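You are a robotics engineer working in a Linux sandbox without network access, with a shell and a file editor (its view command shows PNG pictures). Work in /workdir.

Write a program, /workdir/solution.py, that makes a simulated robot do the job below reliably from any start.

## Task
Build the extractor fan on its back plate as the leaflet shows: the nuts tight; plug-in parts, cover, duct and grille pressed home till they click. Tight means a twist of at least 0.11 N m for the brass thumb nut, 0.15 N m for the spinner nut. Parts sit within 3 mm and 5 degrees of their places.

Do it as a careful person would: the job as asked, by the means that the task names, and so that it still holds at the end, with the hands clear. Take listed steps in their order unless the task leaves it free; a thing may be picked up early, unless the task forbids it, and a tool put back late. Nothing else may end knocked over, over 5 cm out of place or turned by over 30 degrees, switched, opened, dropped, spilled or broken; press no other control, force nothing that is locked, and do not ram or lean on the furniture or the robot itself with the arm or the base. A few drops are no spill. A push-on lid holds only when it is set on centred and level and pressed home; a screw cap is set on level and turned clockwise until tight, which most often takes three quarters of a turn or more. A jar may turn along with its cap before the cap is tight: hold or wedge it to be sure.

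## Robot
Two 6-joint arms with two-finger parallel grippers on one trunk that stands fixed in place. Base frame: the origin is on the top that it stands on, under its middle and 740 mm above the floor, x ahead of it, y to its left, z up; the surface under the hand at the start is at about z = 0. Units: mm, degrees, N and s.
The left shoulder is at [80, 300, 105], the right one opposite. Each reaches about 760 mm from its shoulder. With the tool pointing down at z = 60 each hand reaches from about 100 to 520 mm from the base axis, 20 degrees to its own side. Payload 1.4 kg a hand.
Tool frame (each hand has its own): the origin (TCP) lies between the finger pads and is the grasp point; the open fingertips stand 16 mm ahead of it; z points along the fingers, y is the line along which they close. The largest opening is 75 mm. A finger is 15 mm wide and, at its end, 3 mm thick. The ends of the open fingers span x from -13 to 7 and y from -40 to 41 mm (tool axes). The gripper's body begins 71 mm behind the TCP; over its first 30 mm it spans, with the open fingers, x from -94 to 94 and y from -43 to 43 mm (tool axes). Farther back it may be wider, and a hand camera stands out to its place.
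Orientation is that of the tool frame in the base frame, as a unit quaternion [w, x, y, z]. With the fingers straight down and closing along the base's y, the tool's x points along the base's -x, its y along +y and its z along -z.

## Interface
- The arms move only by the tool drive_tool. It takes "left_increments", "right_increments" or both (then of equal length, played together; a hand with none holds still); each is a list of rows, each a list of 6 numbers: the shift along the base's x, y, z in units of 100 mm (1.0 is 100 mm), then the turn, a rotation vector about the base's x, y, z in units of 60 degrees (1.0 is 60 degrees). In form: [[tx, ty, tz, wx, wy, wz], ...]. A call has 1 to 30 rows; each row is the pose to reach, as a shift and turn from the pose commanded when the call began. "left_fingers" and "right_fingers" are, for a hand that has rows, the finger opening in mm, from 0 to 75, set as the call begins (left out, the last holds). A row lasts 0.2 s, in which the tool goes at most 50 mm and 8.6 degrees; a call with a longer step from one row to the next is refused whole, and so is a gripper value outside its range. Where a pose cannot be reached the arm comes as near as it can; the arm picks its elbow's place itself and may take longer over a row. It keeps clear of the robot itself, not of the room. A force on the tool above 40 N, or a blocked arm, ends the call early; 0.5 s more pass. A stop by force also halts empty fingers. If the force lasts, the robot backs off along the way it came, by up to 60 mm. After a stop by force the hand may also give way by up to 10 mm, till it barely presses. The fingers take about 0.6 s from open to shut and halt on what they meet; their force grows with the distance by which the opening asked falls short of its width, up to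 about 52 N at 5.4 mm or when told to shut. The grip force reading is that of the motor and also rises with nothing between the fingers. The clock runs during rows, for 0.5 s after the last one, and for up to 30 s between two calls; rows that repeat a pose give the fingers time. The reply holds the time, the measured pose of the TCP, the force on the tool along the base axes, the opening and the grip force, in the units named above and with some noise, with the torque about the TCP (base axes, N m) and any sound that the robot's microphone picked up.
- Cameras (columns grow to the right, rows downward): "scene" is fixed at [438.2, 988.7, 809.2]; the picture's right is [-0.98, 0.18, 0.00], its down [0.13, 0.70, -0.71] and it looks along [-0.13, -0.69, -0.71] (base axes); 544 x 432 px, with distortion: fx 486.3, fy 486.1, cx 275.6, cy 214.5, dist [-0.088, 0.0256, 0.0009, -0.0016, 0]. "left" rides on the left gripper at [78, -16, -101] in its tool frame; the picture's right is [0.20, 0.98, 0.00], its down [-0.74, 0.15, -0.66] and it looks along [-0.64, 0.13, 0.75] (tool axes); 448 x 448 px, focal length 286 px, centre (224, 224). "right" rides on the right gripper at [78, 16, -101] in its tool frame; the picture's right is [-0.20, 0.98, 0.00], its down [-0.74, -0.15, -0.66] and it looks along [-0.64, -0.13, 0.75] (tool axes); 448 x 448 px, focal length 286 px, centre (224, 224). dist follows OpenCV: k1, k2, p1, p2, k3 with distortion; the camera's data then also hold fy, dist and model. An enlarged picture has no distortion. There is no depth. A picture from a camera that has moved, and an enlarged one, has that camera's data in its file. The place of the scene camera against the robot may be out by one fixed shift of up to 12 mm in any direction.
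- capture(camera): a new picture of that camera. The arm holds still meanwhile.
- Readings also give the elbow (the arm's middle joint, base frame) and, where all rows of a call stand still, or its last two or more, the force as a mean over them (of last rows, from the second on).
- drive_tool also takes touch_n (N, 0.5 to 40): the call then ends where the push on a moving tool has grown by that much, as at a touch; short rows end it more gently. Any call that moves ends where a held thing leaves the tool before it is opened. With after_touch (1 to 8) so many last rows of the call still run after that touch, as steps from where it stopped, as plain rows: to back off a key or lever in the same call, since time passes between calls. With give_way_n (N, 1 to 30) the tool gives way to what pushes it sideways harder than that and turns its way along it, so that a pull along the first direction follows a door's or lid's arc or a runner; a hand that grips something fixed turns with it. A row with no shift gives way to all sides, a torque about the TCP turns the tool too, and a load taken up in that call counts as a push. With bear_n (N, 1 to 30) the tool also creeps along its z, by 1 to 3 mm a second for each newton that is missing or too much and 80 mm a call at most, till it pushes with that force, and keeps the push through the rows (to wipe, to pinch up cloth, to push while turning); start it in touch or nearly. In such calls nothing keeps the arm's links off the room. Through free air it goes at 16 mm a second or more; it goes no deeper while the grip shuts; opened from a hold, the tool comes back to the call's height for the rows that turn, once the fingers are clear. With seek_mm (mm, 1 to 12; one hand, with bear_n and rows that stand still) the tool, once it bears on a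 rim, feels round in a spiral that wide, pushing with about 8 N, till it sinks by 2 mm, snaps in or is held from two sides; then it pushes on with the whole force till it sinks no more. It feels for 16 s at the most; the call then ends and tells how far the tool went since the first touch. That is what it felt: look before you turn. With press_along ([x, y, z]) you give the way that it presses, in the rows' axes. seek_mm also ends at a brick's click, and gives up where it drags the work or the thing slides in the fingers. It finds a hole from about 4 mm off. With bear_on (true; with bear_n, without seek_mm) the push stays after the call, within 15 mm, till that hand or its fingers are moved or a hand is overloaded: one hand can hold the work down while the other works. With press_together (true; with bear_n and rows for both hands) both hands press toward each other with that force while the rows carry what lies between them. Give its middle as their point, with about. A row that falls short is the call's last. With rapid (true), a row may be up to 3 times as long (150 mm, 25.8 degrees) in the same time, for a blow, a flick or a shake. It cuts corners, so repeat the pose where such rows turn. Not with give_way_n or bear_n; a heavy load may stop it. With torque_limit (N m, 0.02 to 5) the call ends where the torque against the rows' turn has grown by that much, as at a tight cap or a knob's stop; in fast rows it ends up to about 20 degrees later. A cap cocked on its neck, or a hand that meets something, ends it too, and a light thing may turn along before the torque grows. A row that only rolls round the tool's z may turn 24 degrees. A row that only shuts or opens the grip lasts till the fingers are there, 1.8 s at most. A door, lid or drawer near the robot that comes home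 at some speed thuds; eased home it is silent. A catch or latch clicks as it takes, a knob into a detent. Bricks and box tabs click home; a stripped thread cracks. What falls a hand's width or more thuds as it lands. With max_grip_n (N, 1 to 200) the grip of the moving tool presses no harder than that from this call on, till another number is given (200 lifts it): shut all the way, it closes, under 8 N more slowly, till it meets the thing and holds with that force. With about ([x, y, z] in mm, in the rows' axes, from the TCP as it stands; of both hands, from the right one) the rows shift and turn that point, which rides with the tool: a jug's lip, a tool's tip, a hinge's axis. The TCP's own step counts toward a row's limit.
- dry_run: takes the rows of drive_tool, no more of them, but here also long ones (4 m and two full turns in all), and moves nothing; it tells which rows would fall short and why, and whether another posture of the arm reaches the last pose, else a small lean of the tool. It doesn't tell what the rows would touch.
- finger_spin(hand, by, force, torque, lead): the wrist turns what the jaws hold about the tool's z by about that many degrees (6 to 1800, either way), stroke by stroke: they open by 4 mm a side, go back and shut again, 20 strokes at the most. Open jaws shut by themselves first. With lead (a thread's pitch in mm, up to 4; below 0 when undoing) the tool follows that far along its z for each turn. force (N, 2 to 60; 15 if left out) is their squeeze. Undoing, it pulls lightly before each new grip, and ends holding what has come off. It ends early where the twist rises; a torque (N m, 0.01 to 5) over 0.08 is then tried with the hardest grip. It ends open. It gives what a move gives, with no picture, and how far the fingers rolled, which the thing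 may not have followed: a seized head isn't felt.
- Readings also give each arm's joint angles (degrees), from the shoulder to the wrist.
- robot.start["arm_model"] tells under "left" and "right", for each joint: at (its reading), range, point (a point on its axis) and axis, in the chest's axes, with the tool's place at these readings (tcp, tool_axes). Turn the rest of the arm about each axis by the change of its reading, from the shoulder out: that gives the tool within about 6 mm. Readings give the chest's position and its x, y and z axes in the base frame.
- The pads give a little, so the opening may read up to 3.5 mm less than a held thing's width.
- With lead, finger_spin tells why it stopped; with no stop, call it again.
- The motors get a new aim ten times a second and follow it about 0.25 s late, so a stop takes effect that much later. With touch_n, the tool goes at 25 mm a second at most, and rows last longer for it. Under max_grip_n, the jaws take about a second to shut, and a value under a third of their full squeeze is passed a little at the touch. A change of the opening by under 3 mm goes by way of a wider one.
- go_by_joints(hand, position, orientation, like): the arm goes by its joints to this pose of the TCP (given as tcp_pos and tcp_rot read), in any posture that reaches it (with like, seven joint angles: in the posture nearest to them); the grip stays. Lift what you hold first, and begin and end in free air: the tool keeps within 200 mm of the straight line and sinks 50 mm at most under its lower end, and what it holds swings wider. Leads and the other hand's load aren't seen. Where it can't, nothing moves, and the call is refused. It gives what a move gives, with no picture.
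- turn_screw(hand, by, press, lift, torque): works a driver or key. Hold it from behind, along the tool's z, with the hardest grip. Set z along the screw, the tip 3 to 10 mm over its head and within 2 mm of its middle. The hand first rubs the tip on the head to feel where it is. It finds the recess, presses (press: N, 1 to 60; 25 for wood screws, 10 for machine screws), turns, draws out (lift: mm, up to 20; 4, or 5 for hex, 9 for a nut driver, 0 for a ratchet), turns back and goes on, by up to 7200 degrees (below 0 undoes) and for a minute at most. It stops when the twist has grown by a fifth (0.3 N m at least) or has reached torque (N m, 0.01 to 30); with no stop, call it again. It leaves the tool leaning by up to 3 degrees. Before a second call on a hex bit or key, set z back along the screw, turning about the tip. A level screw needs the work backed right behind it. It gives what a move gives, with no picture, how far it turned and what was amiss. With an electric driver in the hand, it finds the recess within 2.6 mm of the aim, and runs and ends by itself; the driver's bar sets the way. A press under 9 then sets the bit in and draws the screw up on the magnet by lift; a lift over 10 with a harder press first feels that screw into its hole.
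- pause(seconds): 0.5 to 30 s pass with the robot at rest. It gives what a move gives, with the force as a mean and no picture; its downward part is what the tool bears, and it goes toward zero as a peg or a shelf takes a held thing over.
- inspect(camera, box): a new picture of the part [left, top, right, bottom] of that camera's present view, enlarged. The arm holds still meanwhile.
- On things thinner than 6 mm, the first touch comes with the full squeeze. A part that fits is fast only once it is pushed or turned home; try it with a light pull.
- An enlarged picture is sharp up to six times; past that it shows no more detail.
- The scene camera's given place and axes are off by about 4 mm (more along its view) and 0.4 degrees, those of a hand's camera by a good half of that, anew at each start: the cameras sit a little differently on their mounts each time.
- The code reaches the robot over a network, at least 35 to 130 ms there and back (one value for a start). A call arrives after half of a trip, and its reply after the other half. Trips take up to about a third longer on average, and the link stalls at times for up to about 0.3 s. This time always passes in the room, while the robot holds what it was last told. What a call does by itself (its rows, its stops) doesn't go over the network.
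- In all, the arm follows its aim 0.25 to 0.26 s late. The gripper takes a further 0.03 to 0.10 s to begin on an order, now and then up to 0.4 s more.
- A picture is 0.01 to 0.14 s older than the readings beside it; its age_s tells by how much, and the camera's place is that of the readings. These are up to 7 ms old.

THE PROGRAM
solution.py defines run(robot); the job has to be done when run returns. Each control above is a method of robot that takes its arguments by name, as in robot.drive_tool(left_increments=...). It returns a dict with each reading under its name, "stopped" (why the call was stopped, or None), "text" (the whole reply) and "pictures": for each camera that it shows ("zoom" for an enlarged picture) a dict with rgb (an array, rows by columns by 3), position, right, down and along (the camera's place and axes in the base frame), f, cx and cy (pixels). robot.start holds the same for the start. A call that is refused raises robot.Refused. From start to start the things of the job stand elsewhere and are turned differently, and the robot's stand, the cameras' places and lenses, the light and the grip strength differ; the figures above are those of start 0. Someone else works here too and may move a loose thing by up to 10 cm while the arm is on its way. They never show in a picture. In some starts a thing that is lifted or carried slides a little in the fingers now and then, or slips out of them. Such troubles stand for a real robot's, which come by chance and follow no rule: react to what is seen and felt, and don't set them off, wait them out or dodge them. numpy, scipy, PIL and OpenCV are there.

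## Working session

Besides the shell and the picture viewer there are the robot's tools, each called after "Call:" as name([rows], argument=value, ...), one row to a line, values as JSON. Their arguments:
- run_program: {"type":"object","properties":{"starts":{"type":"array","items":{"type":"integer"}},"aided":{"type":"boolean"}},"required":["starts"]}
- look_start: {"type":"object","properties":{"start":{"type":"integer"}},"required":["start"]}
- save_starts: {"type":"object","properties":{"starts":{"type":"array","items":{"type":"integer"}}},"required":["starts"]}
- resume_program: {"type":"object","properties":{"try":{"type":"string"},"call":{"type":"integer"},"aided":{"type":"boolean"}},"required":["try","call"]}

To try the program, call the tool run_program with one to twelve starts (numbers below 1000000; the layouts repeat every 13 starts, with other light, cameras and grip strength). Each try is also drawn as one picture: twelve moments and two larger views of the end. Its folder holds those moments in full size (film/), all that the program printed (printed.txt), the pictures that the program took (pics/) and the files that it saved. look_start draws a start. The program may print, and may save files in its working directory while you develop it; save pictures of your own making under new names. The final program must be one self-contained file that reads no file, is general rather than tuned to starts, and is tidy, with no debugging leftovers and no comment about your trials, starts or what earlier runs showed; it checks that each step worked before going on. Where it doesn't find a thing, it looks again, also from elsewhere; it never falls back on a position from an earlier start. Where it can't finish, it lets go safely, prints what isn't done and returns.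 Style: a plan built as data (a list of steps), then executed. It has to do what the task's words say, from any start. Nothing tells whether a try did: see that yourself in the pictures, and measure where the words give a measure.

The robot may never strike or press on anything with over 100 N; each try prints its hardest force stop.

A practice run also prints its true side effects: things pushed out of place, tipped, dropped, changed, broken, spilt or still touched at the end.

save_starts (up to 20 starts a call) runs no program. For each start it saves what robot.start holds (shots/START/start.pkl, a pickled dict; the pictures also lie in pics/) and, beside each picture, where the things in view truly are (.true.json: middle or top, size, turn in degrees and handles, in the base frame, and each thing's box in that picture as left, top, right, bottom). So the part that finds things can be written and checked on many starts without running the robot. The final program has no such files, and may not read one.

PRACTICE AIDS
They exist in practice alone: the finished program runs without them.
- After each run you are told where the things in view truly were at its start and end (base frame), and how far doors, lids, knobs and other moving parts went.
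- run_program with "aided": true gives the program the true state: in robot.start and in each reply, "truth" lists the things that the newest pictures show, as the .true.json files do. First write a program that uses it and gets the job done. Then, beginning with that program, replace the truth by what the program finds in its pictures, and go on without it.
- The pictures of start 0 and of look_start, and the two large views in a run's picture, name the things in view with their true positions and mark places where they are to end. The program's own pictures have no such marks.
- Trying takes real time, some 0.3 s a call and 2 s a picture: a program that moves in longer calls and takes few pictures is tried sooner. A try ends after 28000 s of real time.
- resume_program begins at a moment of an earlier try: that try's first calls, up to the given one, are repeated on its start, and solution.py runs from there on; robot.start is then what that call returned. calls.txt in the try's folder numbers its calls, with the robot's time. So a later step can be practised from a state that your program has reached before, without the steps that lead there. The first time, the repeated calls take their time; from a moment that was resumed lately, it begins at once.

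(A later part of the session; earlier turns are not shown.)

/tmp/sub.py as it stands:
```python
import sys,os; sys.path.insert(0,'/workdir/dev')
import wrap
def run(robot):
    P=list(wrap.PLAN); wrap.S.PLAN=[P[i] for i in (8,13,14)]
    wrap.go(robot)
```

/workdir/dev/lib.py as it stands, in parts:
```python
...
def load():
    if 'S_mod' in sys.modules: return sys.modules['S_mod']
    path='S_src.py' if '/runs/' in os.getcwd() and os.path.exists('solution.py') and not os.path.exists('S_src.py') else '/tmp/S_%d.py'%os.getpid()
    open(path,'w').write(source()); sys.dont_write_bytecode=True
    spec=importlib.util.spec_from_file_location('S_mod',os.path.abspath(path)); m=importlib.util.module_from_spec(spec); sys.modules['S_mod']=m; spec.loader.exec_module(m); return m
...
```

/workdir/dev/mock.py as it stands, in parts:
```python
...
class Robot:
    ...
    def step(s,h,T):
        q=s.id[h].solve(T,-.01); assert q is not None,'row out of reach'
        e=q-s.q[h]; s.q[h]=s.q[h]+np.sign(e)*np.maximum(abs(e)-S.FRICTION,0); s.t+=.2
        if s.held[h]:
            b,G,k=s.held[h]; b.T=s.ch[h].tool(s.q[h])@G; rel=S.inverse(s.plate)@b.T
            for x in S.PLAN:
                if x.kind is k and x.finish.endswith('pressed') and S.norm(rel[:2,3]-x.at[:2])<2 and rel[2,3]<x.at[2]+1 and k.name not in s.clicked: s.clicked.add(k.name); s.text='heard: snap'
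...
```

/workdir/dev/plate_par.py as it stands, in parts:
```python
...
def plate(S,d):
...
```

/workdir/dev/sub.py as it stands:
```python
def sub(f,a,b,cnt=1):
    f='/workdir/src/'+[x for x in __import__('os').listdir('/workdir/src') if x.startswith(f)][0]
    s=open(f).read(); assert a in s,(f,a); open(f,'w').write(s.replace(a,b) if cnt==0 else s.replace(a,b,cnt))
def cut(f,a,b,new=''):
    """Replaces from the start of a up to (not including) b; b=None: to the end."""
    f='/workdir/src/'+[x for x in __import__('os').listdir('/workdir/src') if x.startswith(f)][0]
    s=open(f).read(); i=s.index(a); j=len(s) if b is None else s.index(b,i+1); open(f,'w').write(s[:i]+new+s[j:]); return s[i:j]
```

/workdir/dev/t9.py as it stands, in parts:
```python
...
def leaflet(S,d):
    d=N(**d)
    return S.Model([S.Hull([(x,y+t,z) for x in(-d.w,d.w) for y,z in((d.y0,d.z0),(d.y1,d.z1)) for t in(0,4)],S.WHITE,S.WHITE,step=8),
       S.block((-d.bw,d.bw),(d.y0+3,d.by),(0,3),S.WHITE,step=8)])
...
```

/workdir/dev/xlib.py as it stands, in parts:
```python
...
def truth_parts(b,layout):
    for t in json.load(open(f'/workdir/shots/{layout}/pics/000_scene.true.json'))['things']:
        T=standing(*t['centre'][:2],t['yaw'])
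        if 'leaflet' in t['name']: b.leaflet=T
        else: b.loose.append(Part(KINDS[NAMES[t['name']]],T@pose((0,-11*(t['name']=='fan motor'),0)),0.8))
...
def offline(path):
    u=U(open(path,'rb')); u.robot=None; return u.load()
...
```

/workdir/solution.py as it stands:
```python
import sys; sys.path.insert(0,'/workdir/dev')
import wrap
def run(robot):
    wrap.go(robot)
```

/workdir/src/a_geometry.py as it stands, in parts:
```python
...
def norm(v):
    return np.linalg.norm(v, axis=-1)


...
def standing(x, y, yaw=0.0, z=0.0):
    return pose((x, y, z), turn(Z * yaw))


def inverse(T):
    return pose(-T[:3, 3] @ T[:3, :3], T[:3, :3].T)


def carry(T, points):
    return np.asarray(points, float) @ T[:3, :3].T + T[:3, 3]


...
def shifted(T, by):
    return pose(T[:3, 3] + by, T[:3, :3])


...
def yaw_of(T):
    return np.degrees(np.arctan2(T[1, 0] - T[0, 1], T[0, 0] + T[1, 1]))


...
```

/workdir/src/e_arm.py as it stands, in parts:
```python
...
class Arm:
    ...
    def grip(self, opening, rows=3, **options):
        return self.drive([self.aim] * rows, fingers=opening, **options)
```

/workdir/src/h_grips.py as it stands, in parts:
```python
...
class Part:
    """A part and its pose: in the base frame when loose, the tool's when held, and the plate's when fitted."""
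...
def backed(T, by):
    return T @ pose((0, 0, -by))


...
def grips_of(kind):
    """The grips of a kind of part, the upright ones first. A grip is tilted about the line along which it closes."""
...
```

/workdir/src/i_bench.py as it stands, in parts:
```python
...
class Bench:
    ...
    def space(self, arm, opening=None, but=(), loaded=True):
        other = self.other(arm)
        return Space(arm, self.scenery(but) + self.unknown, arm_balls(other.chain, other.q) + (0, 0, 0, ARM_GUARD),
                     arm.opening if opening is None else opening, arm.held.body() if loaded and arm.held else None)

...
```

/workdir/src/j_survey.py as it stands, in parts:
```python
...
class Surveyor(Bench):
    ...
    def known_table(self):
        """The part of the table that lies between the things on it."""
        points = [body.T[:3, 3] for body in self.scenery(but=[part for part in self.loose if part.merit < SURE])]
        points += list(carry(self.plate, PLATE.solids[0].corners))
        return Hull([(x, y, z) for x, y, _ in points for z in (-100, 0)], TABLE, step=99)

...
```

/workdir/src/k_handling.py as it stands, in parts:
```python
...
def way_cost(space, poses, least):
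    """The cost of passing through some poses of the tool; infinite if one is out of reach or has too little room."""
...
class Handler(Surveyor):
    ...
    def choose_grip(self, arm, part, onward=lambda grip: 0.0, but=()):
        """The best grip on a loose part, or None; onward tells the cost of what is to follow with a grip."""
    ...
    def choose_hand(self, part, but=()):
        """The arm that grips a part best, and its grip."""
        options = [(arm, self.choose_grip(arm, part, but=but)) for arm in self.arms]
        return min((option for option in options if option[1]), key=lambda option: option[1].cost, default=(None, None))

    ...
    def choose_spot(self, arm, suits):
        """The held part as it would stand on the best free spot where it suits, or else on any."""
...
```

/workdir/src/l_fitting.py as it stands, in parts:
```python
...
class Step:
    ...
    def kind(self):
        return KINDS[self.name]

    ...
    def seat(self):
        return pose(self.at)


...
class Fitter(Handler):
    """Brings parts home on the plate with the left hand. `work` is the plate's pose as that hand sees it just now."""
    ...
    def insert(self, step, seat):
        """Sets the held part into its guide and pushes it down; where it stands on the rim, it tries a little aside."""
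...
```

```bash
cd /workdir; cat > /tmp/e5.py <<'EOF'
import sys; sys.path.insert(0,'/workdir/dev')
from sub import sub,cut
sub('e','(crept + 0.5 * FRICTION * np.sign(crept))','(crept + 0.15 * np.sign(crept))')
sub('l','''            if abs(grip.tilt) > 31 or abs(yaw_of(grip.askew)) > 1:
''','''            if abs(grip.tilt) > (15 if step.finish == "pressed" else 31) or grip.only_to_carry:
''')
sub('h','''    Fingers that come askew by some degrees turn the part by so much as they shut. A curved wall settles in the
    middle of the pads, which lies some mm `aside` of their tips.
''','''    Fingers that come askew by some degrees turn the part by so much as they shut. A curved wall settles in the
    middle of the pads, which lies some mm `aside` of their tips. A hold that costs over 10 serves only to carry.
''')
sub('h','''    @property
    def opening(self):''','''    @property
    def only_to_carry(self):
        return self.cost - abs(self.tilt) > 10

    @property
    def opening(self):''')
EOF
python /tmp/e5.py; cat > dev/feas.py <<'EOF'
"""Offline: for each layout, which tilts can seat each part, and which parts can be taken directly / by which arm."""
import sys; sys.path.insert(0,'/workdir/dev')
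from xlib import *
import mock
PL=json.load(open('/workdir/dev/plates.json'))
for l in map(int,sys.argv[1:]):
    r=mock.Robot(l,PL[str(l)]); b=Fitter(r); truth_parts(b,l); b.plate=standing(*PL[str(l)]); b.unknown=[]; b.table=b.known_table()
    for a in b.arms: a.q=a.sent=a.aim=PARKED.copy(); a.opening=10
    out=[]; t0=time.process_time()
    for st in PLAN:
        seating=b.seating(st)
        parts=[p for p in b.loose if p.kind is st.kind]
        if not parts: out.append(st.name[:4]+':none'); continue
        direct=lambda p:b.choose_grip(b.left,p,lambda g:seating(g)[0])
        got=[(p,direct(p)) for p in parts]; got=[x for x in got if x[1]]
        if got: p,g=got[0]; out.append('%s:%d'%(st.name[:4],g.tilt))
        else:
            p=min(parts,key=lambda part:min(norm(part.T[:3,3]-arm.chain.base) for arm in b.arms)); arm,g=b.choose_hand(p)
            if g is None: out.append(st.name[:4]+':NOHAND')
            else:
                b.loose.remove(p); arm.held=Part(p.kind,inverse(g.T)); arm.hold=g; arm.taken_from=p.T
                try: q=b.choose_spot(arm,direct); arm.held=None; g2=direct(q); out.append('%s:%s%d>(%d,%d)%s'%(st.name[:4],arm.name[0].upper(),g.tilt,*q.T[:2,3],g2.tilt if g2 else 'UNSUITED'))
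                except Trouble: out.append(st.name[:4]+':NOSPOT')
                arm.held=None; b.loose.append(p)
        b.loose.remove(p); b.fitted.append(Part(st.kind,st.seat))
    print(l,'%.0fs'%(time.process_time()-t0),' '.join(out),flush=True)
EOF
(python dev/feas.py 0 1 2 3 4 5 6 > /tmp/f1.txt 2>&1 &) ; python dev/feas.py 7 8 9 10 11 12 > /tmp/f2.txt 2>&1; sleep 20; cat /tmp/f1.txt /tmp/f2.txt
```

```text
0 24s grom:-8 grom:0 grom:-31 moto:0 thum:-15 thum:-15 thum:L8>(180,80)-15 damp:0 time:0 capa:0 cove:R0>(180,20)0 impe:-15 spin:-15 duct:L-31>(200,-40)-15 gril:-15
1 23s grom:-8 grom:0 grom:none moto:0 thum:-15 thum:L38>(260,80)-15 thum:L8>(260,80)-15 damp:0 time:0 capa:R0>(280,20)0 cove:L-56>(280,-60)-8 impe:0 spin:-15 duct:-15 gril:-8
2 22s grom:-15 grom:0 grom:L-38>(140,60)0 moto:0 thum:-15 thum:-15 thum:-15 damp:0 time:0 capa:none cove:R0>(160,0)0 impe:-8 spin:-15 duct:L-24>(200,-80)-15 gril:-15
3 21s grom:-8 grom:0 grom:0 moto:0 thum:-15 thum:-15 thum:L-38>(180,80)-15 damp:none time:0 capa:0 cove:-8 impe:R0>(180,-40)-15 spin:R-15>(140,60)-15 duct:L-31>(300,320)-15 gril:-15
4 23s grom:-8 grom:0 grom:0 moto:0 thum:-15 thum:-15 thum:R0>(140,60)-15 damp:R-38>(140,60)0 time:-15 capa:0 cove:R-8>(200,-40)0 impe:-15 spin:R0>(140,60)-15 duct:-15 gril:-8
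5 24s grom:-8 grom:0 grom:0 moto:-15 thum:-15 thum:-15 thum:-15 damp:R0>(140,-40)0 time:-8 capa:R0>(200,20)0 cove:R-38>(180,-80)-8 impe:R0>(180,-80)-8 spin:-15 duct:-15 gril:-15
7 20s grom:-8 grom:0 grom:0 moto:-31 thum:-15 thum:-15 thum:-15 damp:R0>(140,80)0 time:0 capa:0 cove:-8 impe:-24 spin:-15 duct:L-38>(300,340)-15 gril:-24
8 20s grom:-8 grom:0 grom:0 moto:-31 thum:-15 thum:-15 thum:R0>(140,60)-15 damp:-15 time:none capa:-15 cove:R0>(180,0)0 impe:-8 spin:-15 duct:-15 gril:-8
9 19s grom:-15 grom:0 grom:0 moto:0 thum:-15 thum:-15 thum:-15 damp:0 time:0 capa:0 cove:-8 impe:-24 spin:-15 duct:L-50>(300,320)15 gril:-24
10 24s grom:-15 grom:0 grom:L-38>(100,-80)0 moto:0 thum:-15 thum:L-24>(180,80)-15 thum:L-38>(180,80)-15 damp:-8 time:R0>(140,60)0 capa:0 cove:R0>(180,40)-8 impe:-24 spin:-15 duct:L-38>(220,-60)15 gril:-24
11 22s grom:-8 grom:24 grom:0 moto:-24 thum:-15 thum:-15 thum:-15 damp:0 time:0 capa:0 cove:R-8>(200,-20)0 impe:-15 spin:R0>(140,60)-15 duct:-15 gril:-8
12 19s grom:-8 grom:0 grom:none moto:0 thum:-15 thum:-15 thum:-15 damp:0 time:0 capa:-15 cove:R0>(160,80)0 impe:0 spin:-15 duct:L-50>(220,-60)-15 gril:-31
```

Call:
run_program(starts=[38,39,40,41,42,44,45,46,47,48,49,50], aided=true)

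```text
start 38: the program ran to its end; ended at 1323 s after 731 calls; force stops 0; side effects: none; picture: runs/044_start38/film.png
truly, at the start (base frame, mm): motor grommet middle [386.0, 330.0, 5.0], turned -52.0 degrees; motor grommet middle [230.0, 200.0, 5.0], turned 165.0 degrees; motor grommet middle [140.0, -33.0, 5.0], turned 22.0 degrees; fan motor middle [230.0, 85.0, 39.0], turned -128.0 degrees; impeller middle [313.0, -66.0, 15.0], turned 36.0 degrees; brass thumb nut middle [175.0, 140.0, 11.0], turned 78.0 degrees; brass thumb nut middle [533.0, 99.0, 11.0], turned -141.0 degrees; brass thumb nut middle [510.0, 278.0, 11.0], turned 36.0 degrees; spinner nut middle [376.0, 432.0, 10.0], turned -110.0 degrees; motor capacitor middle [468.0, -7.0, 16.0], turned 174.0 degrees; timer module middle [97.0, -113.0, 15.0], turned -46.0 degrees; damp sensor middle [98.0, 27.0, 13.0], turned -119.0 degrees; wiring cover middle [173.0, -185.0, 21.0], turned -54.0 degrees; fan duct middle [718.0, 274.0, 46.0], turned -150.0 degrees; fan grille middle [606.0, 440.0, 12.0], turned -18.0 degrees; fan leaflet middle [600.0, -76.0, 133.0], turned -134.0 degrees
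truly, at the end (base frame, mm): impeller middle [288.0, -47.0, 15.0], turned 136.0 degrees; brass thumb nut middle [210.0, 54.0, 8.0], turned -28.0 degrees; spinner nut middle [376.0, 432.0, 10.0], turned -110.0 degrees; timer module middle [97.0, -113.0, 15.0], turned -46.0 degrees; damp sensor middle [98.0, 27.0, 13.0], turned -119.0 degrees; wiring cover middle [173.0, -185.0, 21.0], turned -54.0 degrees; fan duct middle [724.0, 276.0, 46.0], turned -150.0 degrees; fan grille middle [606.0, 440.0, 12.0], turned -18.0 degrees; fan leaflet middle [429.0, 90.0, 94.0], turned 134.0 degrees
Trying again: the fingers have no good hold on the thumb nut.
Trying again: the thumb nut has slipped out of the fingers.
Trying again: the thumb nut has slipped out of the fingers.
Trying again: the right arm was stopped: stopped in row 27 (right hand): the arm was blocked (forearm on something outside); the commanded pose is now the measured one.
Stopped: no thumb nut is to be seen. Not done: thumb nut, damp sensor, timer, capacitor, cover, impeller, spinner nut, duct, grille.

start 39: the program ran to its end; ended at 1916 s after 1120 calls; force stops 0; side effects: none; picture: runs/044_start39/film.png
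truly, at the start (base frame, mm): motor grommet middle [400.0, 339.0, 5.0], turned 39.0 degrees; fan motor middle [245.0, 52.0, 39.0], turned 40.0 degrees; impeller middle [316.0, -96.0, 15.0], turned -38.0 degrees; brass thumb nut middle [526.0, 67.0, 11.0], turned 112.0 degrees; brass thumb nut middle [150.0, 112.0, 11.0], turned 102.0 degrees; brass thumb nut middle [346.0, 296.0, 11.0], turned 115.0 degrees; spinner nut middle [192.0, -131.0, 10.0], turned 129.0 degrees; motor capacitor middle [82.0, 89.0, 16.0], turned 66.0 degrees; timer module middle [209.0, 194.0, 15.0], turned -62.0 degrees; damp sensor middle [187.0, -57.0, 13.0], turned 21.0 degrees; wiring cover middle [306.0, -297.0, 21.0], turned -86.0 degrees; fan duct middle [641.0, 231.0, 46.0], turned -76.0 degrees; fan grille middle [456.0, 463.0, 12.0], turned -57.0 degrees; fan leaflet middle [657.0, -66.0, 133.0], turned -135.0 degrees
truly, at the end (base frame, mm): fan motor middle [433.0, 162.0, 59.0], turned -135.0 degrees; impeller middle [424.0, 170.0, 71.0], turned -14.0 degrees; brass thumb nut middle [382.0, 158.0, 42.0], turned 0.0 degrees; brass thumb nut middle [436.0, 212.0, 42.0], turned 70.0 degrees; spinner nut middle [192.0, -131.0, 10.0], turned 129.0 degrees; wiring cover middle [356.0, 102.0, 39.0], turned 45.0 degrees; fan duct middle [424.0, 170.0, 64.0], turned -133.0 degrees; fan grille middle [424.0, 170.0, 116.0], turned -105.0 degrees
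Trying again: the grommet needs another grip.
Trying again: the motor is not where it was.
Trying again: the motor is not where it was.
Trying again: the spinner nut is not where it was.
Trying again: the spinner nut is not where it was.
Trying again: the spinner nut is not where it was.
Trying again: the spinner nut is not where it was.
Trying again: the spinner nut is not where it was.
SKIPPED spinner nut

start 40: the program ran to its end; ended at 649 s after 364 calls; force stops 0; side effects: none; picture: runs/044_start40/film.png
truly, at the start (base frame, mm): motor grommet middle [504.0, 351.0, 5.0], turned -62.0 degrees; motor grommet middle [549.0, 569.0, 5.0], turned -109.0 degrees; motor grommet middle [194.0, 237.0, 5.0], turned -144.0 degrees; fan motor middle [295.0, 32.0, 39.0], turned 56.0 degrees; impeller middle [449.0, 61.0, 15.0], turned -153.0 degrees; brass thumb nut middle [140.0, 279.0, 11.0], turned 92.0 degrees; brass thumb nut middle [373.0, 493.0, 11.0], turned 84.0 degrees; brass thumb nut middle [388.0, 434.0, 11.0], turned -151.0 degrees; spinner nut middle [160.0, 39.0, 10.0], turned -143.0 degrees; motor capacitor middle [485.0, -124.0, 16.0], turned 84.0 degrees; timer module middle [346.0, 135.0, 15.0], turned -75.0 degrees; damp sensor middle [158.0, -53.0, 13.0], turned 153.0 degrees; wiring cover middle [651.0, -29.0, 21.0], turned 16.0 degrees; fan duct middle [460.0, 530.0, 46.0], turned -90.0 degrees; fan grille middle [178.0, 555.0, 12.0], turned 131.0 degrees; fan leaflet middle [718.0, 271.0, 133.0], turned -92.0 degrees
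truly, at the end (base frame, mm): motor grommet middle [358.0, 358.0, 23.0], turned -130.0 degrees; motor grommet middle [549.0, 569.0, 5.0], turned -109.0 degrees; motor grommet middle [424.0, 321.0, 23.0], turned -161.0 degrees; fan motor middle [295.0, 32.0, 39.0], turned 56.0 degrees; impeller middle [449.0, 61.0, 15.0], turned -153.0 degrees; brass thumb nut middle [140.0, 279.0, 11.0], turned 92.0 degrees; brass thumb nut middle [373.0, 493.0, 11.0], turned 84.0 degrees; brass thumb nut middle [388.0, 434.0, 11.0], turned -151.0 degrees; spinner nut middle [160.0, 39.0, 10.0], turned -143.0 degrees; motor capacitor middle [485.0, -124.0, 16.0], turned 84.0 degrees; timer module middle [346.0, 135.0, 15.0], turned -75.0 degrees; damp sensor middle [158.0, -53.0, 13.0], turned 153.0 degrees; wiring cover middle [651.0, -29.0, 21.0], turned 16.0 degrees; fan duct middle [460.0, 530.0, 46.0], turned -90.0 degrees; fan grille middle [178.0, 555.0, 12.0], turned 131.0 degrees
Stopped: no grommet is to be seen. Not done: grommet, motor, thumb nut, thumb nut, thumb nut, damp sensor, timer, capacitor, cover, impeller, spinner nut, duct, grille.

start 41: the program ran to its end; ended at 2325 s after 1271 calls; force stops 1, the hardest at 40 N; side effects: none; picture: runs/044_start41/film.png
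truly, at the start (base frame, mm): motor grommet middle [535.0, 90.0, 5.0], turned 42.0 degrees; motor grommet middle [684.0, 339.0, 5.0], turned -63.0 degrees; motor grommet middle [256.0, 236.0, 5.0], turned 84.0 degrees; fan motor middle [132.0, 204.0, 39.0], turned -45.0 degrees; impeller middle [301.0, -105.0, 15.0], turned -54.0 degrees; brass thumb nut middle [268.0, 6.0, 11.0], turned 104.0 degrees; brass thumb nut middle [462.0, 256.0, 11.0], turned -103.0 degrees; brass thumb nut middle [235.0, -15.0, 11.0], turned 99.0 degrees; motor capacitor middle [76.0, 16.0, 16.0], turned -148.0 degrees; timer module middle [131.0, -64.0, 15.0], turned -139.0 degrees; damp sensor middle [159.0, -118.0, 13.0], turned -116.0 degrees; wiring cover middle [273.0, -254.0, 21.0], turned 24.0 degrees; fan duct middle [602.0, 219.0, 46.0], turned -132.0 degrees; fan grille middle [327.0, 446.0, 12.0], turned -84.0 degrees; fan leaflet middle [597.0, -116.0, 133.0], turned -131.0 degrees
truly, at the end (base frame, mm): motor grommet middle [400.0, 177.0, 23.0], turned 70.0 degrees; motor grommet middle [346.0, 124.0, 23.0], turned -28.0 degrees; fan motor middle [392.0, 145.0, 59.0], turned -16.0 degrees; impeller middle [389.0, 135.0, 71.0], turned -17.0 degrees; brass thumb nut middle [346.0, 123.0, 42.0], turned 137.0 degrees; brass thumb nut middle [400.0, 177.0, 42.0], turned 106.0 degrees; spinner nut middle [389.0, 135.0, 96.0], turned 86.0 degrees; wiring cover middle [321.0, 66.0, 39.0], turned -135.0 degrees; fan duct middle [602.0, 219.0, 46.0], turned -132.0 degrees; fan grille middle [449.0, 69.0, 47.0], turned 179.0 degrees; fan leaflet middle [597.0, -116.0, 133.0], turned -131.0 degrees
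Trying again: the left arm cannot reach.
Trying again: the fingers do not get to the capacitor.
Trying again: no hand can grip the duct.
Trying again: no hand can grip the duct.
Trying again: no hand can grip the duct.
Trying again: no hand can grip the duct.
Trying again: no hand can grip the duct.
SKIPPED duct
Trying again: the grille does not click home.
Trying again: the grille does not click home.
Trying again: the grille does not click home.
Trying again: the grille has slipped out of the fingers.
Stopped: no grille is to be seen. Not done: grille.

start 42: the program ran to its end; ended at 3230 s after 1787 calls; force stops 0; side effects: none; picture: runs/044_start42/film.png
truly, at the start (base frame, mm): motor grommet middle [234.0, 251.0, 5.0], turned 10.0 degrees; motor grommet middle [102.0, 124.0, 5.0], turned -98.0 degrees; motor grommet middle [332.0, 276.0, 5.0], turned 122.0 degrees; fan motor middle [206.0, 86.0, 39.0], turned -119.0 degrees; impeller middle [204.0, -340.0, 15.0], turned 154.0 degrees; brass thumb nut middle [314.0, 237.0, 11.0], turned -44.0 degrees; brass thumb nut middle [487.0, 191.0, 11.0], turned 138.0 degrees; brass thumb nut middle [590.0, -5.0, 11.0], turned 2.0 degrees; spinner nut middle [499.0, -54.0, 10.0], turned -75.0 degrees; motor capacitor middle [13.0, -109.0, 16.0], turned 167.0 degrees; timer module middle [103.0, -10.0, 15.0], turned 12.0 degrees; damp sensor middle [123.0, -81.0, 13.0], turned 7.0 degrees; wiring cover middle [312.0, -72.0, 21.0], turned 69.0 degrees; fan duct middle [639.0, 209.0, 46.0], turned -50.0 degrees; fan grille middle [510.0, 377.0, 12.0], turned 91.0 degrees; fan leaflet middle [587.0, -204.0, 133.0], turned -131.0 degrees
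truly, at the end (base frame, mm): fan motor middle [428.0, 110.0, 59.0], turned -15.0 degrees; impeller middle [424.0, 100.0, 71.0], turned -17.0 degrees; brass thumb nut middle [436.0, 141.0, 42.0], turned 70.0 degrees; brass thumb nut middle [382.0, 88.0, 42.0], turned -2.0 degrees; spinner nut middle [425.0, 100.0, 96.0], turned -11.0 degrees; wiring cover middle [356.0, 31.0, 39.0], turned 45.0 degrees; fan duct middle [303.0, 321.0, 46.0], turned -67.0 degrees; fan grille middle [177.0, -58.0, 12.0], turned 2.0 degrees; fan leaflet middle [587.0, -204.0, 133.0], turned -131.0 degrees
Trying again: the grommet is not where it was.
Trying again: the left hand cannot take the duct.
Trying again: the left hand cannot take the duct.
Trying again: the left hand cannot take the duct.
Trying again: the left hand cannot take the duct.
Trying again: the left hand cannot take the duct.
SKIPPED duct
Trying again: the grille does not click home.
Trying again: the grille does not click home.
Trying again: the grille does not click home.
Trying again: the grille does not click home.
Trying again: the grille does not click home.
SKIPPED grille

start 44: the program ran to its end; ended at 1795 s after 982 calls; force stops 0; side effects: none; picture: runs/044_start44/film.png
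truly, at the start (base frame, mm): motor grommet middle [189.0, 42.0, 5.0], turned 41.0 degrees; motor grommet middle [207.0, 285.0, 5.0], turned 48.0 degrees; motor grommet middle [240.0, 136.0, 5.0], turned -29.0 degrees; fan motor middle [310.0, -127.0, 39.0], turned 47.0 degrees; impeller middle [468.0, -141.0, 15.0], turned -76.0 degrees; brass thumb nut middle [122.0, -52.0, 11.0], turned 3.0 degrees; brass thumb nut middle [536.0, 159.0, 11.0], turned -56.0 degrees; brass thumb nut middle [177.0, -49.0, 11.0], turned -22.0 degrees; spinner nut middle [104.0, 73.0, 10.0], turned 154.0 degrees; timer module middle [253.0, -6.0, 15.0], turned 46.0 degrees; damp sensor middle [479.0, -294.0, 13.0], turned -10.0 degrees; wiring cover middle [653.0, -79.0, 21.0], turned 99.0 degrees; fan duct middle [467.0, 339.0, 46.0], turned 44.0 degrees; fan grille middle [258.0, 439.0, 12.0], turned 7.0 degrees; fan leaflet middle [714.0, 187.0, 133.0], turned -88.0 degrees
truly, at the end (base frame, mm): fan motor middle [374.0, 130.0, 59.0], turned 30.0 degrees; impeller middle [380.0, 121.0, 71.0], turned 143.0 degrees; brass thumb nut middle [358.0, 158.0, 42.0], turned 11.0 degrees; brass thumb nut middle [358.0, 82.0, 42.0], turned 0.0 degrees; spinner nut middle [380.0, 121.0, 96.0], turned 178.0 degrees; wiring cover middle [380.0, 24.0, 39.0], turned -90.0 degrees; fan duct middle [380.0, 120.0, 64.0], turned 19.0 degrees; fan grille middle [380.0, 120.0, 116.0], turned -57.0 degrees

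start 45: the program ran to its end; ended at 2172 s after 1195 calls; force stops 0; side effects: none; picture: runs/044_start45/film.png
truly, at the start (base frame, mm): motor grommet middle [278.0, 73.0, 5.0], turned -43.0 degrees; motor grommet middle [458.0, 551.0, 5.0], turned 62.0 degrees; motor grommet middle [321.0, 37.0, 5.0], turned -57.0 degrees; fan motor middle [374.0, -87.0, 39.0], turned 68.0 degrees; impeller middle [510.0, 14.0, 15.0], turned 166.0 degrees; brass thumb nut middle [244.0, 250.0, 11.0], turned 15.0 degrees; brass thumb nut middle [222.0, 107.0, 11.0], turned -133.0 degrees; brass thumb nut middle [540.0, 296.0, 11.0], turned 124.0 degrees; spinner nut middle [229.0, 188.0, 10.0], turned 5.0 degrees; timer module middle [504.0, 171.0, 15.0], turned -81.0 degrees; damp sensor middle [233.0, -16.0, 13.0], turned 116.0 degrees; wiring cover middle [534.0, -175.0, 21.0], turned 17.0 degrees; fan duct middle [501.0, 422.0, 46.0], turned -130.0 degrees; fan grille middle [303.0, 425.0, 12.0], turned 76.0 degrees
truly, at the end (base frame, mm): 
Trying again: the damp sensor is not where it was.
Trying again: the damp sensor has slipped out of the fingers.
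Trying again: the damp sensor does not click home.
Trying again: the damp sensor does not click home.
Trying again: the damp sensor does not click home.
SKIPPED damp sensor

start 46: the program ran to its end; ended at 2629 s after 1407 calls; force stops 0; side effects: none; picture: runs/044_start46/film.png
truly, at the start (base frame, mm): motor grommet middle [391.0, 259.0, 5.0], turned 9.0 degrees; motor grommet middle [259.0, 128.0, 5.0], turned 92.0 degrees; motor grommet middle [251.0, 230.0, 5.0], turned -171.0 degrees; fan motor middle [499.0, -43.0, 39.0], turned 46.0 degrees; impeller middle [346.0, -138.0, 15.0], turned 52.0 degrees; brass thumb nut middle [111.0, -29.0, 11.0], turned -100.0 degrees; brass thumb nut middle [305.0, 258.0, 11.0], turned 157.0 degrees; brass thumb nut middle [189.0, 132.0, 11.0], turned 165.0 degrees; spinner nut middle [217.0, 2.0, 10.0], turned 110.0 degrees; motor capacitor middle [149.0, -117.0, 16.0], turned -101.0 degrees; timer module middle [16.0, -136.0, 15.0], turned 108.0 degrees; damp sensor middle [312.0, -309.0, 13.0], turned 175.0 degrees; wiring cover middle [240.0, -68.0, 21.0], turned 133.0 degrees; fan duct middle [665.0, 217.0, 46.0], turned 163.0 degrees; fan grille middle [545.0, 432.0, 12.0], turned 158.0 degrees; fan leaflet middle [628.0, -166.0, 133.0], turned -139.0 degrees
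truly, at the end (base frame, mm): motor grommet middle [436.0, 142.0, 23.0], turned -83.0 degrees; fan motor middle [414.0, 97.0, 59.0], turned 104.0 degrees; impeller middle [424.0, 99.0, 71.0], turned 103.0 degrees; brass thumb nut middle [436.0, 141.0, 42.0], turned 114.0 degrees; brass thumb nut middle [382.0, 88.0, 42.0], turned 179.0 degrees; spinner nut middle [425.0, 99.0, 96.0], turned 127.0 degrees; wiring cover middle [356.0, 31.0, 39.0], turned -135.0 degrees; fan duct middle [300.0, 340.0, 46.0], turned 152.0 degrees; fan grille middle [486.0, 34.0, 46.0], turned 77.0 degrees; fan leaflet middle [628.0, -166.0, 133.0], turned -139.0 degrees
Trying again: the damp sensor needs another grip.
Trying again: the duct needs another grip.
Trying again: the duct needs another grip.
Trying again: the left hand cannot take the duct.
Trying again: the left hand cannot take the duct.
Trying again: the left hand cannot take the duct.
SKIPPED duct
Trying again: the grille does not click home.
Trying again: the grille does not click home.
Trying again: the grille has slipped out of the fingers.
Stopped: no grille is to be seen. Not done: grille.

start 47: the program ran to its end; ended at 1820 s after 991 calls; force stops 0; side effects: none; picture: runs/044_start47/film.png
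truly, at the start (base frame, mm): motor grommet middle [153.0, 194.0, 5.0], turned 126.0 degrees; motor grommet middle [213.0, 164.0, 5.0], turned 26.0 degrees; motor grommet middle [318.0, 400.0, 5.0], turned 150.0 degrees; fan motor middle [386.0, -148.0, 39.0], turned 1.0 degrees; impeller middle [366.0, -18.0, 15.0], turned -2.0 degrees; brass thumb nut middle [299.0, -148.0, 11.0], turned -28.0 degrees; brass thumb nut middle [548.0, 194.0, 11.0], turned 50.0 degrees; brass thumb nut middle [479.0, -62.0, 11.0], turned -153.0 degrees; spinner nut middle [249.0, 247.0, 10.0], turned 176.0 degrees; motor capacitor middle [243.0, -172.0, 16.0], turned -47.0 degrees; timer module middle [648.0, -128.0, 15.0], turned -117.0 degrees; damp sensor middle [527.0, 121.0, 13.0], turned 84.0 degrees; wiring cover middle [451.0, -288.0, 21.0], turned -69.0 degrees; fan duct middle [461.0, 449.0, 46.0], turned 15.0 degrees; fan grille middle [178.0, 479.0, 12.0], turned -81.0 degrees; fan leaflet middle [711.0, 171.0, 133.0], turned -92.0 degrees
truly, at the end (base frame, mm): fan motor middle [374.0, 230.0, 59.0], turned 30.0 degrees; impeller middle [380.0, 221.0, 71.0], turned 149.0 degrees; brass thumb nut middle [358.0, 258.0, 42.0], turned -20.0 degrees; brass thumb nut middle [358.0, 182.0, 42.0], turned -91.0 degrees; spinner nut middle [380.0, 221.0, 96.0], turned 149.0 degrees; wiring cover middle [380.0, 124.0, 39.0], turned 90.0 degrees; fan duct middle [380.0, 220.0, 64.0], turned -22.0 degrees; fan grille middle [380.0, 220.0, 116.0], turned -158.0 degrees
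Trying again: the motor has slipped out of the fingers.

start 48: the program ran to its end; ended at 2955 s after 1483 calls; force stops 0; side effects: none; picture: runs/044_start48/film.png
truly, at the start (base frame, mm): motor grommet middle [422.0, 301.0, 5.0], turned 180.0 degrees; motor grommet middle [533.0, 183.0, 5.0], turned 163.0 degrees; motor grommet middle [173.0, -4.0, 5.0], turned -51.0 degrees; fan motor middle [347.0, 349.0, 39.0], turned 109.0 degrees; impeller middle [363.0, -139.0, 15.0], turned 71.0 degrees; brass thumb nut middle [307.0, 178.0, 11.0], turned -27.0 degrees; brass thumb nut middle [397.0, 250.0, 11.0], turned 116.0 degrees; brass thumb nut middle [217.0, -10.0, 11.0], turned -74.0 degrees; spinner nut middle [292.0, 231.0, 10.0], turned 161.0 degrees; motor capacitor middle [110.0, 120.0, 16.0], turned 104.0 degrees; timer module middle [290.0, -18.0, 15.0], turned -90.0 degrees; damp sensor middle [220.0, 163.0, 13.0], turned 15.0 degrees; wiring cover middle [140.0, -120.0, 21.0], turned -67.0 degrees; fan duct middle [712.0, 193.0, 46.0], turned -47.0 degrees; fan grille middle [492.0, 429.0, 12.0], turned -28.0 degrees; fan leaflet middle [620.0, -186.0, 133.0], turned -137.0 degrees
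truly, at the end (base frame, mm): fan motor middle [428.0, 110.0, 59.0], turned -16.0 degrees; impeller middle [424.0, 99.0, 71.0], turned 106.0 degrees; brass thumb nut middle [382.0, 88.0, 42.0], turned -23.0 degrees; brass thumb nut middle [436.0, 141.0, 42.0], turned -67.0 degrees; spinner nut middle [425.0, 99.0, 96.0], turned 123.0 degrees; wiring cover middle [356.0, 31.0, 39.0], turned -135.0 degrees; fan duct middle [299.0, 319.0, 46.0], turned -104.0 degrees; fan grille middle [179.0, -61.0, 12.0], turned -106.0 degrees; fan leaflet middle [620.0, -186.0, 133.0], turned -137.0 degrees
Trying again: the damp sensor needs another grip.
Trying again: the left hand cannot take the duct.
Trying again: the left hand cannot take the duct.
Trying again: the left hand cannot take the duct.
Trying again: the left hand cannot take the duct.
Trying again: the left hand cannot take the duct.
SKIPPED duct
Trying again: the grille does not click home.
Trying again: the grille does not click home.
Trying again: the grille does not click home.
Trying again: the grille does not click home.
Trying again: the grille does not click home.
SKIPPED grille

start 49: the program ran to its end; ended at 3311 s after 1610 calls; force stops 0; side effects: none; picture: runs/044_start49/film.png
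truly, at the start (base frame, mm): motor grommet middle [195.0, 209.0, 5.0], turned 104.0 degrees; motor grommet middle [644.0, 101.0, 5.0], turned 135.0 degrees; motor grommet middle [389.0, 253.0, 5.0], turned 117.0 degrees; fan motor middle [197.0, 17.0, 39.0], turned 14.0 degrees; impeller middle [462.0, -73.0, 15.0], turned -52.0 degrees; brass thumb nut middle [616.0, 53.0, 11.0], turned 9.0 degrees; brass thumb nut middle [512.0, 4.0, 11.0], turned -32.0 degrees; brass thumb nut middle [344.0, 275.0, 11.0], turned 140.0 degrees; spinner nut middle [327.0, 0.0, 10.0], turned -94.0 degrees; motor capacitor middle [306.0, 150.0, 16.0], turned -42.0 degrees; timer module middle [371.0, -121.0, 15.0], turned -123.0 degrees; damp sensor middle [297.0, -114.0, 13.0], turned 77.0 degrees; wiring cover middle [238.0, -232.0, 21.0], turned 73.0 degrees; fan duct middle [684.0, 253.0, 46.0], turned 136.0 degrees; fan grille middle [544.0, 370.0, 12.0], turned 108.0 degrees; fan leaflet middle [685.0, -112.0, 133.0], turned -138.0 degrees
truly, at the end (base frame, mm): motor grommet middle [471.0, 177.0, 23.0], turned 7.0 degrees; fan motor middle [450.0, 131.0, 59.0], turned 105.0 degrees; impeller middle [460.0, 134.0, 71.0], turned -17.0 degrees; brass thumb nut middle [417.0, 123.0, 42.0], turned 24.0 degrees; brass thumb nut middle [471.0, 177.0, 42.0], turned -27.0 degrees; spinner nut middle [460.0, 134.0, 96.0], turned -86.0 degrees; wiring cover middle [392.0, 66.0, 39.0], turned -135.0 degrees; fan duct middle [220.0, -61.0, 46.0], turned 30.0 degrees; fan grille middle [459.0, 127.0, 112.0], turned 83.0 degrees
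Trying again: the grommet needs another grip.
Trying again: the damp sensor needs another grip.
Trying again: the fingers do not get to the duct.
Trying again: the fingers have no good hold on the duct.
Trying again: the left hand cannot take the duct.
Trying again: the left hand cannot take the duct.
Trying again: the left hand cannot take the duct.
SKIPPED duct
Trying again: the grille does not click home.
Trying again: the grille has slipped out of the fingers.
Stopped: no grille is to be seen. Not done: grille.

start 50: the program ran to its end; ended at 1806 s after 932 calls; force stops 0; side effects: none; picture: runs/044_start50/film.png
truly, at the start (base frame, mm): motor grommet middle [137.0, 248.0, 5.0], turned -113.0 degrees; motor grommet middle [266.0, 40.0, 5.0], turned 42.0 degrees; motor grommet middle [260.0, 199.0, 5.0], turned -137.0 degrees; fan motor middle [542.0, 137.0, 39.0], turned 3.0 degrees; impeller middle [368.0, -105.0, 15.0], turned -117.0 degrees; brass thumb nut middle [206.0, 66.0, 11.0], turned 152.0 degrees; brass thumb nut middle [149.0, 211.0, 11.0], turned 172.0 degrees; brass thumb nut middle [206.0, 209.0, 11.0], turned -104.0 degrees; motor capacitor middle [246.0, -92.0, 16.0], turned -148.0 degrees; timer module middle [199.0, -46.0, 15.0], turned 30.0 degrees; damp sensor middle [120.0, 9.0, 13.0], turned -72.0 degrees; wiring cover middle [521.0, -200.0, 21.0], turned -64.0 degrees; fan duct middle [430.0, 442.0, 46.0], turned 101.0 degrees; fan grille middle [189.0, 542.0, 12.0], turned 53.0 degrees; fan leaflet middle [716.0, 203.0, 133.0], turned -90.0 degrees
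truly, at the end (base frame, mm): fan motor middle [374.0, 230.0, 59.0], turned 30.0 degrees; impeller middle [379.0, 220.0, 71.0], turned -93.0 degrees; spinner nut middle [379.0, 220.0, 96.0], turned 25.0 degrees; wiring cover middle [380.0, 124.0, 39.0], turned 90.0 degrees; fan duct middle [380.0, 220.0, 64.0], turned 75.0 degrees; fan grille middle [380.0, 220.0, 116.0], turned -10.0 degrees
```

```bash
cd /workdir; cat > /tmp/t1.py <<'EOF'
import sys; sys.path.insert(0,'/workdir/dev')
from xlib import *
import mock,collections
for n in (41,42,46,48,49):
    b=offline(f'/workdir/runs/044_start{n}/s12.state'); r=mock.Robot(0)
    b.robot=r
    for a in b.arms: a.robot=r
    st=PLAN[13]; arm=b.left
    res=collections.defaultdict(list)
    for g in grips_of(st.kind):
        if g.T is None: continue
    seating=b.seating(st)
    out={}
    for tilt in (0,8,-8,15,-15,-24,-31,-38):
        best=[]
        for g in [g for g in grips_of(st.kind) if g.tilt==tilt][:2]:
            for yaw in range(0,360,12):
                T=st.seat@standing(0,0,yaw)@g.T
                poses=[shifted(b.plate@T,Z*h) for h in (0,st.entry,st.start)]
                c=way_cost(b.space(arm,g.width+8,loaded=False),poses+[backed(poses[0],g.back)],1.5)
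                c0=way_cost(b.space(arm,g.width+8,loaded=False),poses[:2]+[backed(poses[0],g.back)],1.5)
                best.append((c,c0))
        best=np.array(best); out[tilt]=(int((best[:,0]<np.inf).sum()),int((best[:,1]<np.inf).sum()))
    print(n,b.plate[:2,3].round(),'leaflet',b.leaflet is not None and (b.leaflet[:2,3].round(),round(yaw_of(b.leaflet))),out,[(p.kind.name,p.T[:2,3].round(),round(p.merit,2)) for p in b.loose])
EOF
python /tmp/t1.py; grep -v "    look\|stroke" runs/044_start42/log.txt | sed -n '/STEP 13/,$p' | cut -c1-150 | head -24
```

```text
41 [390. 134.] leaflet (array([ 600., -114.]), -130) {0: (0, 20), 8: (0, 15), -8: (0, 28), 15: (2, 14), -15: (16, 30), -24: (20, 28), -31: (22, 26), -38: (22, 26)} [('duct', array([603., 219.]), np.float64(0.89)), ('grille', array([329., 446.]), np.float64(0.88)), ('duct', array([608., 218.]), np.float64(0.82))]
42 [425.  99.] leaflet (array([ 593., -201.]), -131) {0: (0, 10), 8: (0, 6), -8: (0, 18), 15: (0, 8), -15: (0, 23), -24: (16, 24), -31: (20, 24), -38: (21, 25)} [('duct', array([639., 211.]), np.float64(0.88)), ('grille', array([510., 379.]), np.float64(0.82))]
46 [425.  99.] leaflet (array([ 631., -164.]), -139) {0: (0, 0), 8: (0, 4), -8: (0, 8), 15: (0, 5), -15: (0, 18), -24: (14, 22), -31: (16, 23), -38: (20, 23)} [('grille', array([545., 434.]), np.float64(0.95)), ('duct', array([666., 217.]), np.float64(0.89))]
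48 [425. 100.] leaflet (array([ 621., -185.]), -137) {0: (0, 6), 8: (0, 5), -8: (0, 12), 15: (0, 6), -15: (0, 20), -24: (14, 22), -31: (17, 24), -38: (20, 23)} [('duct', array([712., 192.]), np.float64(0.83)), ('grille', array([492., 432.]), np.float64(0.74)), ('damp sensor', array([399., 463.]), np.float64(0.33))]
49 [460. 134.] leaflet (array([ 690., -110.]), -139) {0: (0, 0), 8: (0, 3), -8: (0, 8), 15: (0, 5), -15: (0, 17), -24: (12, 21), -31: (17, 22), -38: (18, 23)} [('duct', array([683., 254.]), np.float64(0.86)), ('grille', array([545., 372.]), np.float64(0.78))]
 1772 STEP 13 duct
 1776   pick left duct [639. 211.] tilt -31 skew 0
 1780    loose duct m 0.86 120 moved [ 0.3  0.2  0.9  0.1 -0.2  0.9] d104
 1790     trim 7 pulses, off [-0.5 -0.1  1.7  0.2  0.5  0. ] droop [0.  0.  0.9 0.  0.  0. ]
 1796    held w 3.3 m 0.71 off [ 1.2  0.2 -4.   1.3 -1.7  0. ] d105
 1801   put_down left duct
 1839     trim 2 pulses, off [ 2.4  1.3  4.5  0.6 -0.3 -2. ]
 1847    put at [303. 321.]
 1850   pick left duct [303. 321.] tilt 0 skew 0
 1854    loose duct m 0.95 172 moved [-1.7 -1.1  0.4  0.2  0.   0.9] d106
 1857     trim 1 pulses, off [ 0.5  0.4  2.8  0.  -0.8 -0.2]
 1864    held w 4.5 m 0.83 off [-6.5 -0.1 -3.6 -0.8 -0.7 -0.2] d107
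 1866   put_down left duct
 1904     trim 2 pulses, off [ 1.7 -0.6  4.7 -0.7 -0.4  3. ]
 1912    put at [301. 321.]
 1915   pick left duct [301. 321.] tilt 0 skew 0
 1919    loose duct m 0.95 170 moved [-0.4  0.6  0.2  0.2  0.   2. ] d108
 1925     trim 3 pulses, off [ 0.3  0.3  1.5 -0.3  0.   0.1] droop [0. 0. 0. 0. 0. 0.]
 1932    held w 4.3 m 0.82 off [-5.4  0.6 -1.7 -1.1 -0.5  0.1] d109
 1934   put_down left duct
 1972     trim 2 pulses, off [ 1.  -0.8  3.8 -0.2 -0.1  1.8] droop [0.3 0.  0.  0.  0.  0. ]
 1980    put at [301. 318.]
 1980 TROUBLE Trouble('the left hand cannot take the duct') ['install', 'fetch']
 1980 PRINT Trying again: the left hand cannot take the duct.
```

```bash
cd /workdir; grep -v "stroke" runs/044_start38/log.txt | sed -n '/STEP 6/,$p' | cut -c1-175 | head -70; grep SURVEY runs/044_start38/log.txt
```

```text
  864 STEP 6 thumb nut
  869   pick left thumb nut [533.  97.] tilt 8 skew 0
  880    loose thumb nut m 0.58 117 moved [0.1 1.3 1.1 0.  0.  0.3] d037
  880     look left pic 83 [564. 152. 165.]
  897     trim 14 pulses, off [ 0.1  0.2 -0.5  0.6  0.   0.5] droop [0.  0.  0.1 0.  0.  0. ]
  903    WATCH m 0.27 best 0.47 moved [0. 0. 0. 0. 0. 0.] d038
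  912 TROUBLE Trouble('the fingers have no good hold on the thumb nut') ['install', 'fetch', 'bring_near', 'pick']
  912 PRINT Trying again: the fingers have no good hold on the thumb nut.
  915 STEP 6 thumb nut
  926     look left pic 85 [349.  57. 244.]
  926    loose thumb nut m 0.86 107 moved [-1.4 -0.2  1.1  0.   0.  -0.3] d039
  931   pick left thumb nut [539.  91.] tilt 8 skew 0
  943    loose thumb nut m 0.80 105 moved [ 3.2  1.5  0.6 -0.3  0.1 -0.5] d040
  943     look left pic 88 [579. 135. 169.]
  951     trim 5 pulses, off [-3.1 -0.1 -7.   0.5  1.5  0.7] droop [0.  0.  1.8 0.4 0.  0. ]
  957    held w 16.1 m 0.61 off [ 5.  -0.2 -8.9 -1.8  1.3  0.6] d041
  968   put_down left thumb nut
  975 TROUBLE Trouble('the thumb nut has slipped out of the fingers') ['install', 'fetch', 'bring_near', 'put_down', 'travel', 'check_move', 'check_hold']
  975 PRINT Trying again: the thumb nut has slipped out of the fingers.
  975 STEP 6 thumb nut
  979     look left pic 90 [ 54.  91. 245.]
  979     notice pic 90 + thumb nut(202,58|0.83) -
  979   pick left thumb nut [202.  58.] tilt -15 skew 0
  984    loose thumb nut m 0.90 134 moved [ 0.2  1.9  1.6 -0.2 -0.1  0.8] d042
  984     look left pic 92 [124. 141. 131.]
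  990     trim 3 pulses, off [-0.2 -0.5  1.8  0.2  0.  -0.1]
  996    held w 15.2 m 0.76 off [-1.9 -0.9 -1.6  0.2 -1.7  0. ] d043
  998       reply left w 0.2 [228.3  70.8 146.8] F [2.9, -4.2, 2.7] | stopped in row 8 (left hand): the held thing left the tool; the commanded pose is now the measured one | 
 1000 TROUBLE Trouble('the thumb nut has slipped out of the fingers') ['install', 'approach', 'travel', 'check_move', 'check_hold']
 1000 PRINT Trying again: the thumb nut has slipped out of the fingers.
 1000 STEP 6 thumb nut
 1004     look left pic 94 [ 80. 213. 240.]
 1004     notice pic 94 + thumb nut(212,69|0.34) -
 1004    loose thumb nut m 0.29 120 moved [ 1.2 -1.  -0.9  0.   0.  -8.4] d044
 1012     look left pic 96 [ 51.  91. 258.]
 1016     look right pic 97 [ 393. -280.  240.]
 1024     look left pic 98 [205. 375. 246.]
 1028     look left pic 99 [403. 402. 226.]
 1036     look right pic 100 [192.  11. 231.]
 1043     look right pic 101 [ 114. -217.  238.]
 1043     notice pic 101 + impeller(291,-57|0.75) - impeller(315,-68|0.71)
 1050     look right pic 102 [ 206. -229.  253.]
 1057     look left pic 103 [202. 471. 260.]
 1061     look right pic 104 [406. -19. 270.]
 1068     look left pic 105 [476. 224. 248.]
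 1072     look left pic 106 [424. 129. 242.]
 1078     look left pic 107 [381. 502. 248.]
 1083     look right pic 108 [-11. 111. 261.]
 1090     look right pic 109 [-10. -90. 266.]
 1098       reply right w 10.1 [ 491.3 -289.   168.6] F [4.6, 0.1, 3.0] | stopped in row 27 (right hand): the arm was blocked (forearm on something outside); the commanded pos
 1099       reply right w 10.1 [ 491.5 -288.5  168.6] F [4.6, -0.8, 3.1] | None | ['stops so far: 1']
 1099 TROUBLE Trouble('the right arm was stopped: stopped in row 27 (right hand): the arm was blocked (forearm on something outside); the commanded pose is now the measured on
 1099 PRINT Trying again: the right arm was stopped: stopped in row 27 (right hand): the arm was blocked (forearm on something outside); the commanded pose is now the measured
 1100       reply right w 10.1 [ 491.5 -288.2  168.7] F [0.3, 0.1, 0.7] | None | ['stops so far: 1']
 1100 STEP 6 thumb nut
 1104       reply right w 10.1 [ 257.4 -332.   168. ] F [-1.7, -0.1, -1.0] | None | ['stops so far: 1']
 1109       reply right w 10.1 [ 490.5 -298.5  161. ] F [-3.5, -0.3, -3.1] | None | ['stops so far: 1']
 1109     look right pic 110 [ 398. -347.  238.]
 1109     notice pic 110 + cover(531,-88|0.42) -
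 1114       reply right w 10.1 [ 205.6 -443.2  163.5] F [-0.8, -1.4, 0.9] | None | ['stops so far: 1']
 1114     look right pic 111 [ 121. -478.  255.]
 1120       reply left w 9.9 [479.  408.3 231.4] F [-0.2, 0.2, -2.8] | None | ['stops so far: 1']
 1120     look left pic 112 [371. 360. 287.]
 1126       reply left w 9.9 [472.6 194.4 154.4] F [-2.6, 1.9, -1.2] | None | ['stops so far: 1']
 1126     look left pic 113 [406. 262. 244.]
 1130       reply left w 9.9 [476.8 410.1 228.1] F [-3.6, -0.5, -4.6] | None | ['stops so far: 1']
 1130     look left pic 114 [366. 431. 294.]
 1137       reply right w 10.1 [ 199.2 -159.6  158.7] F [-1.1, -1.4, -1.4] | None | ['stops so far: 1']
 1137     look right pic 115 [ 235. -243.  252.]
 1145       reply right w 10.1 [ 215.1 -329.6  148.3] F [-1.3, 0.7, -2.9] | None | ['stops so far: 1']
  178 SURVEY 12 looks 11 sightings; plate [424.3 168.6] -135.0 leaflet (array([751.2,   5.6]), np.float64(164.5)) capa(473,-6|0.77) cove(174,-188|0.83) damp(98,24|0.76) duct(720,273|0.88) gril(606,440|0.92) grom(230,198|0.97) grom(139,-36|0.91) grom(385,328|0.82) impe(315,-68|0.87) moto(222,91|0.53) spin(376,433|0.75) thum(511,277|0.81) thum(173,136|0.80) thum(533,97|0.67) time(97,-115|0.87)
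```

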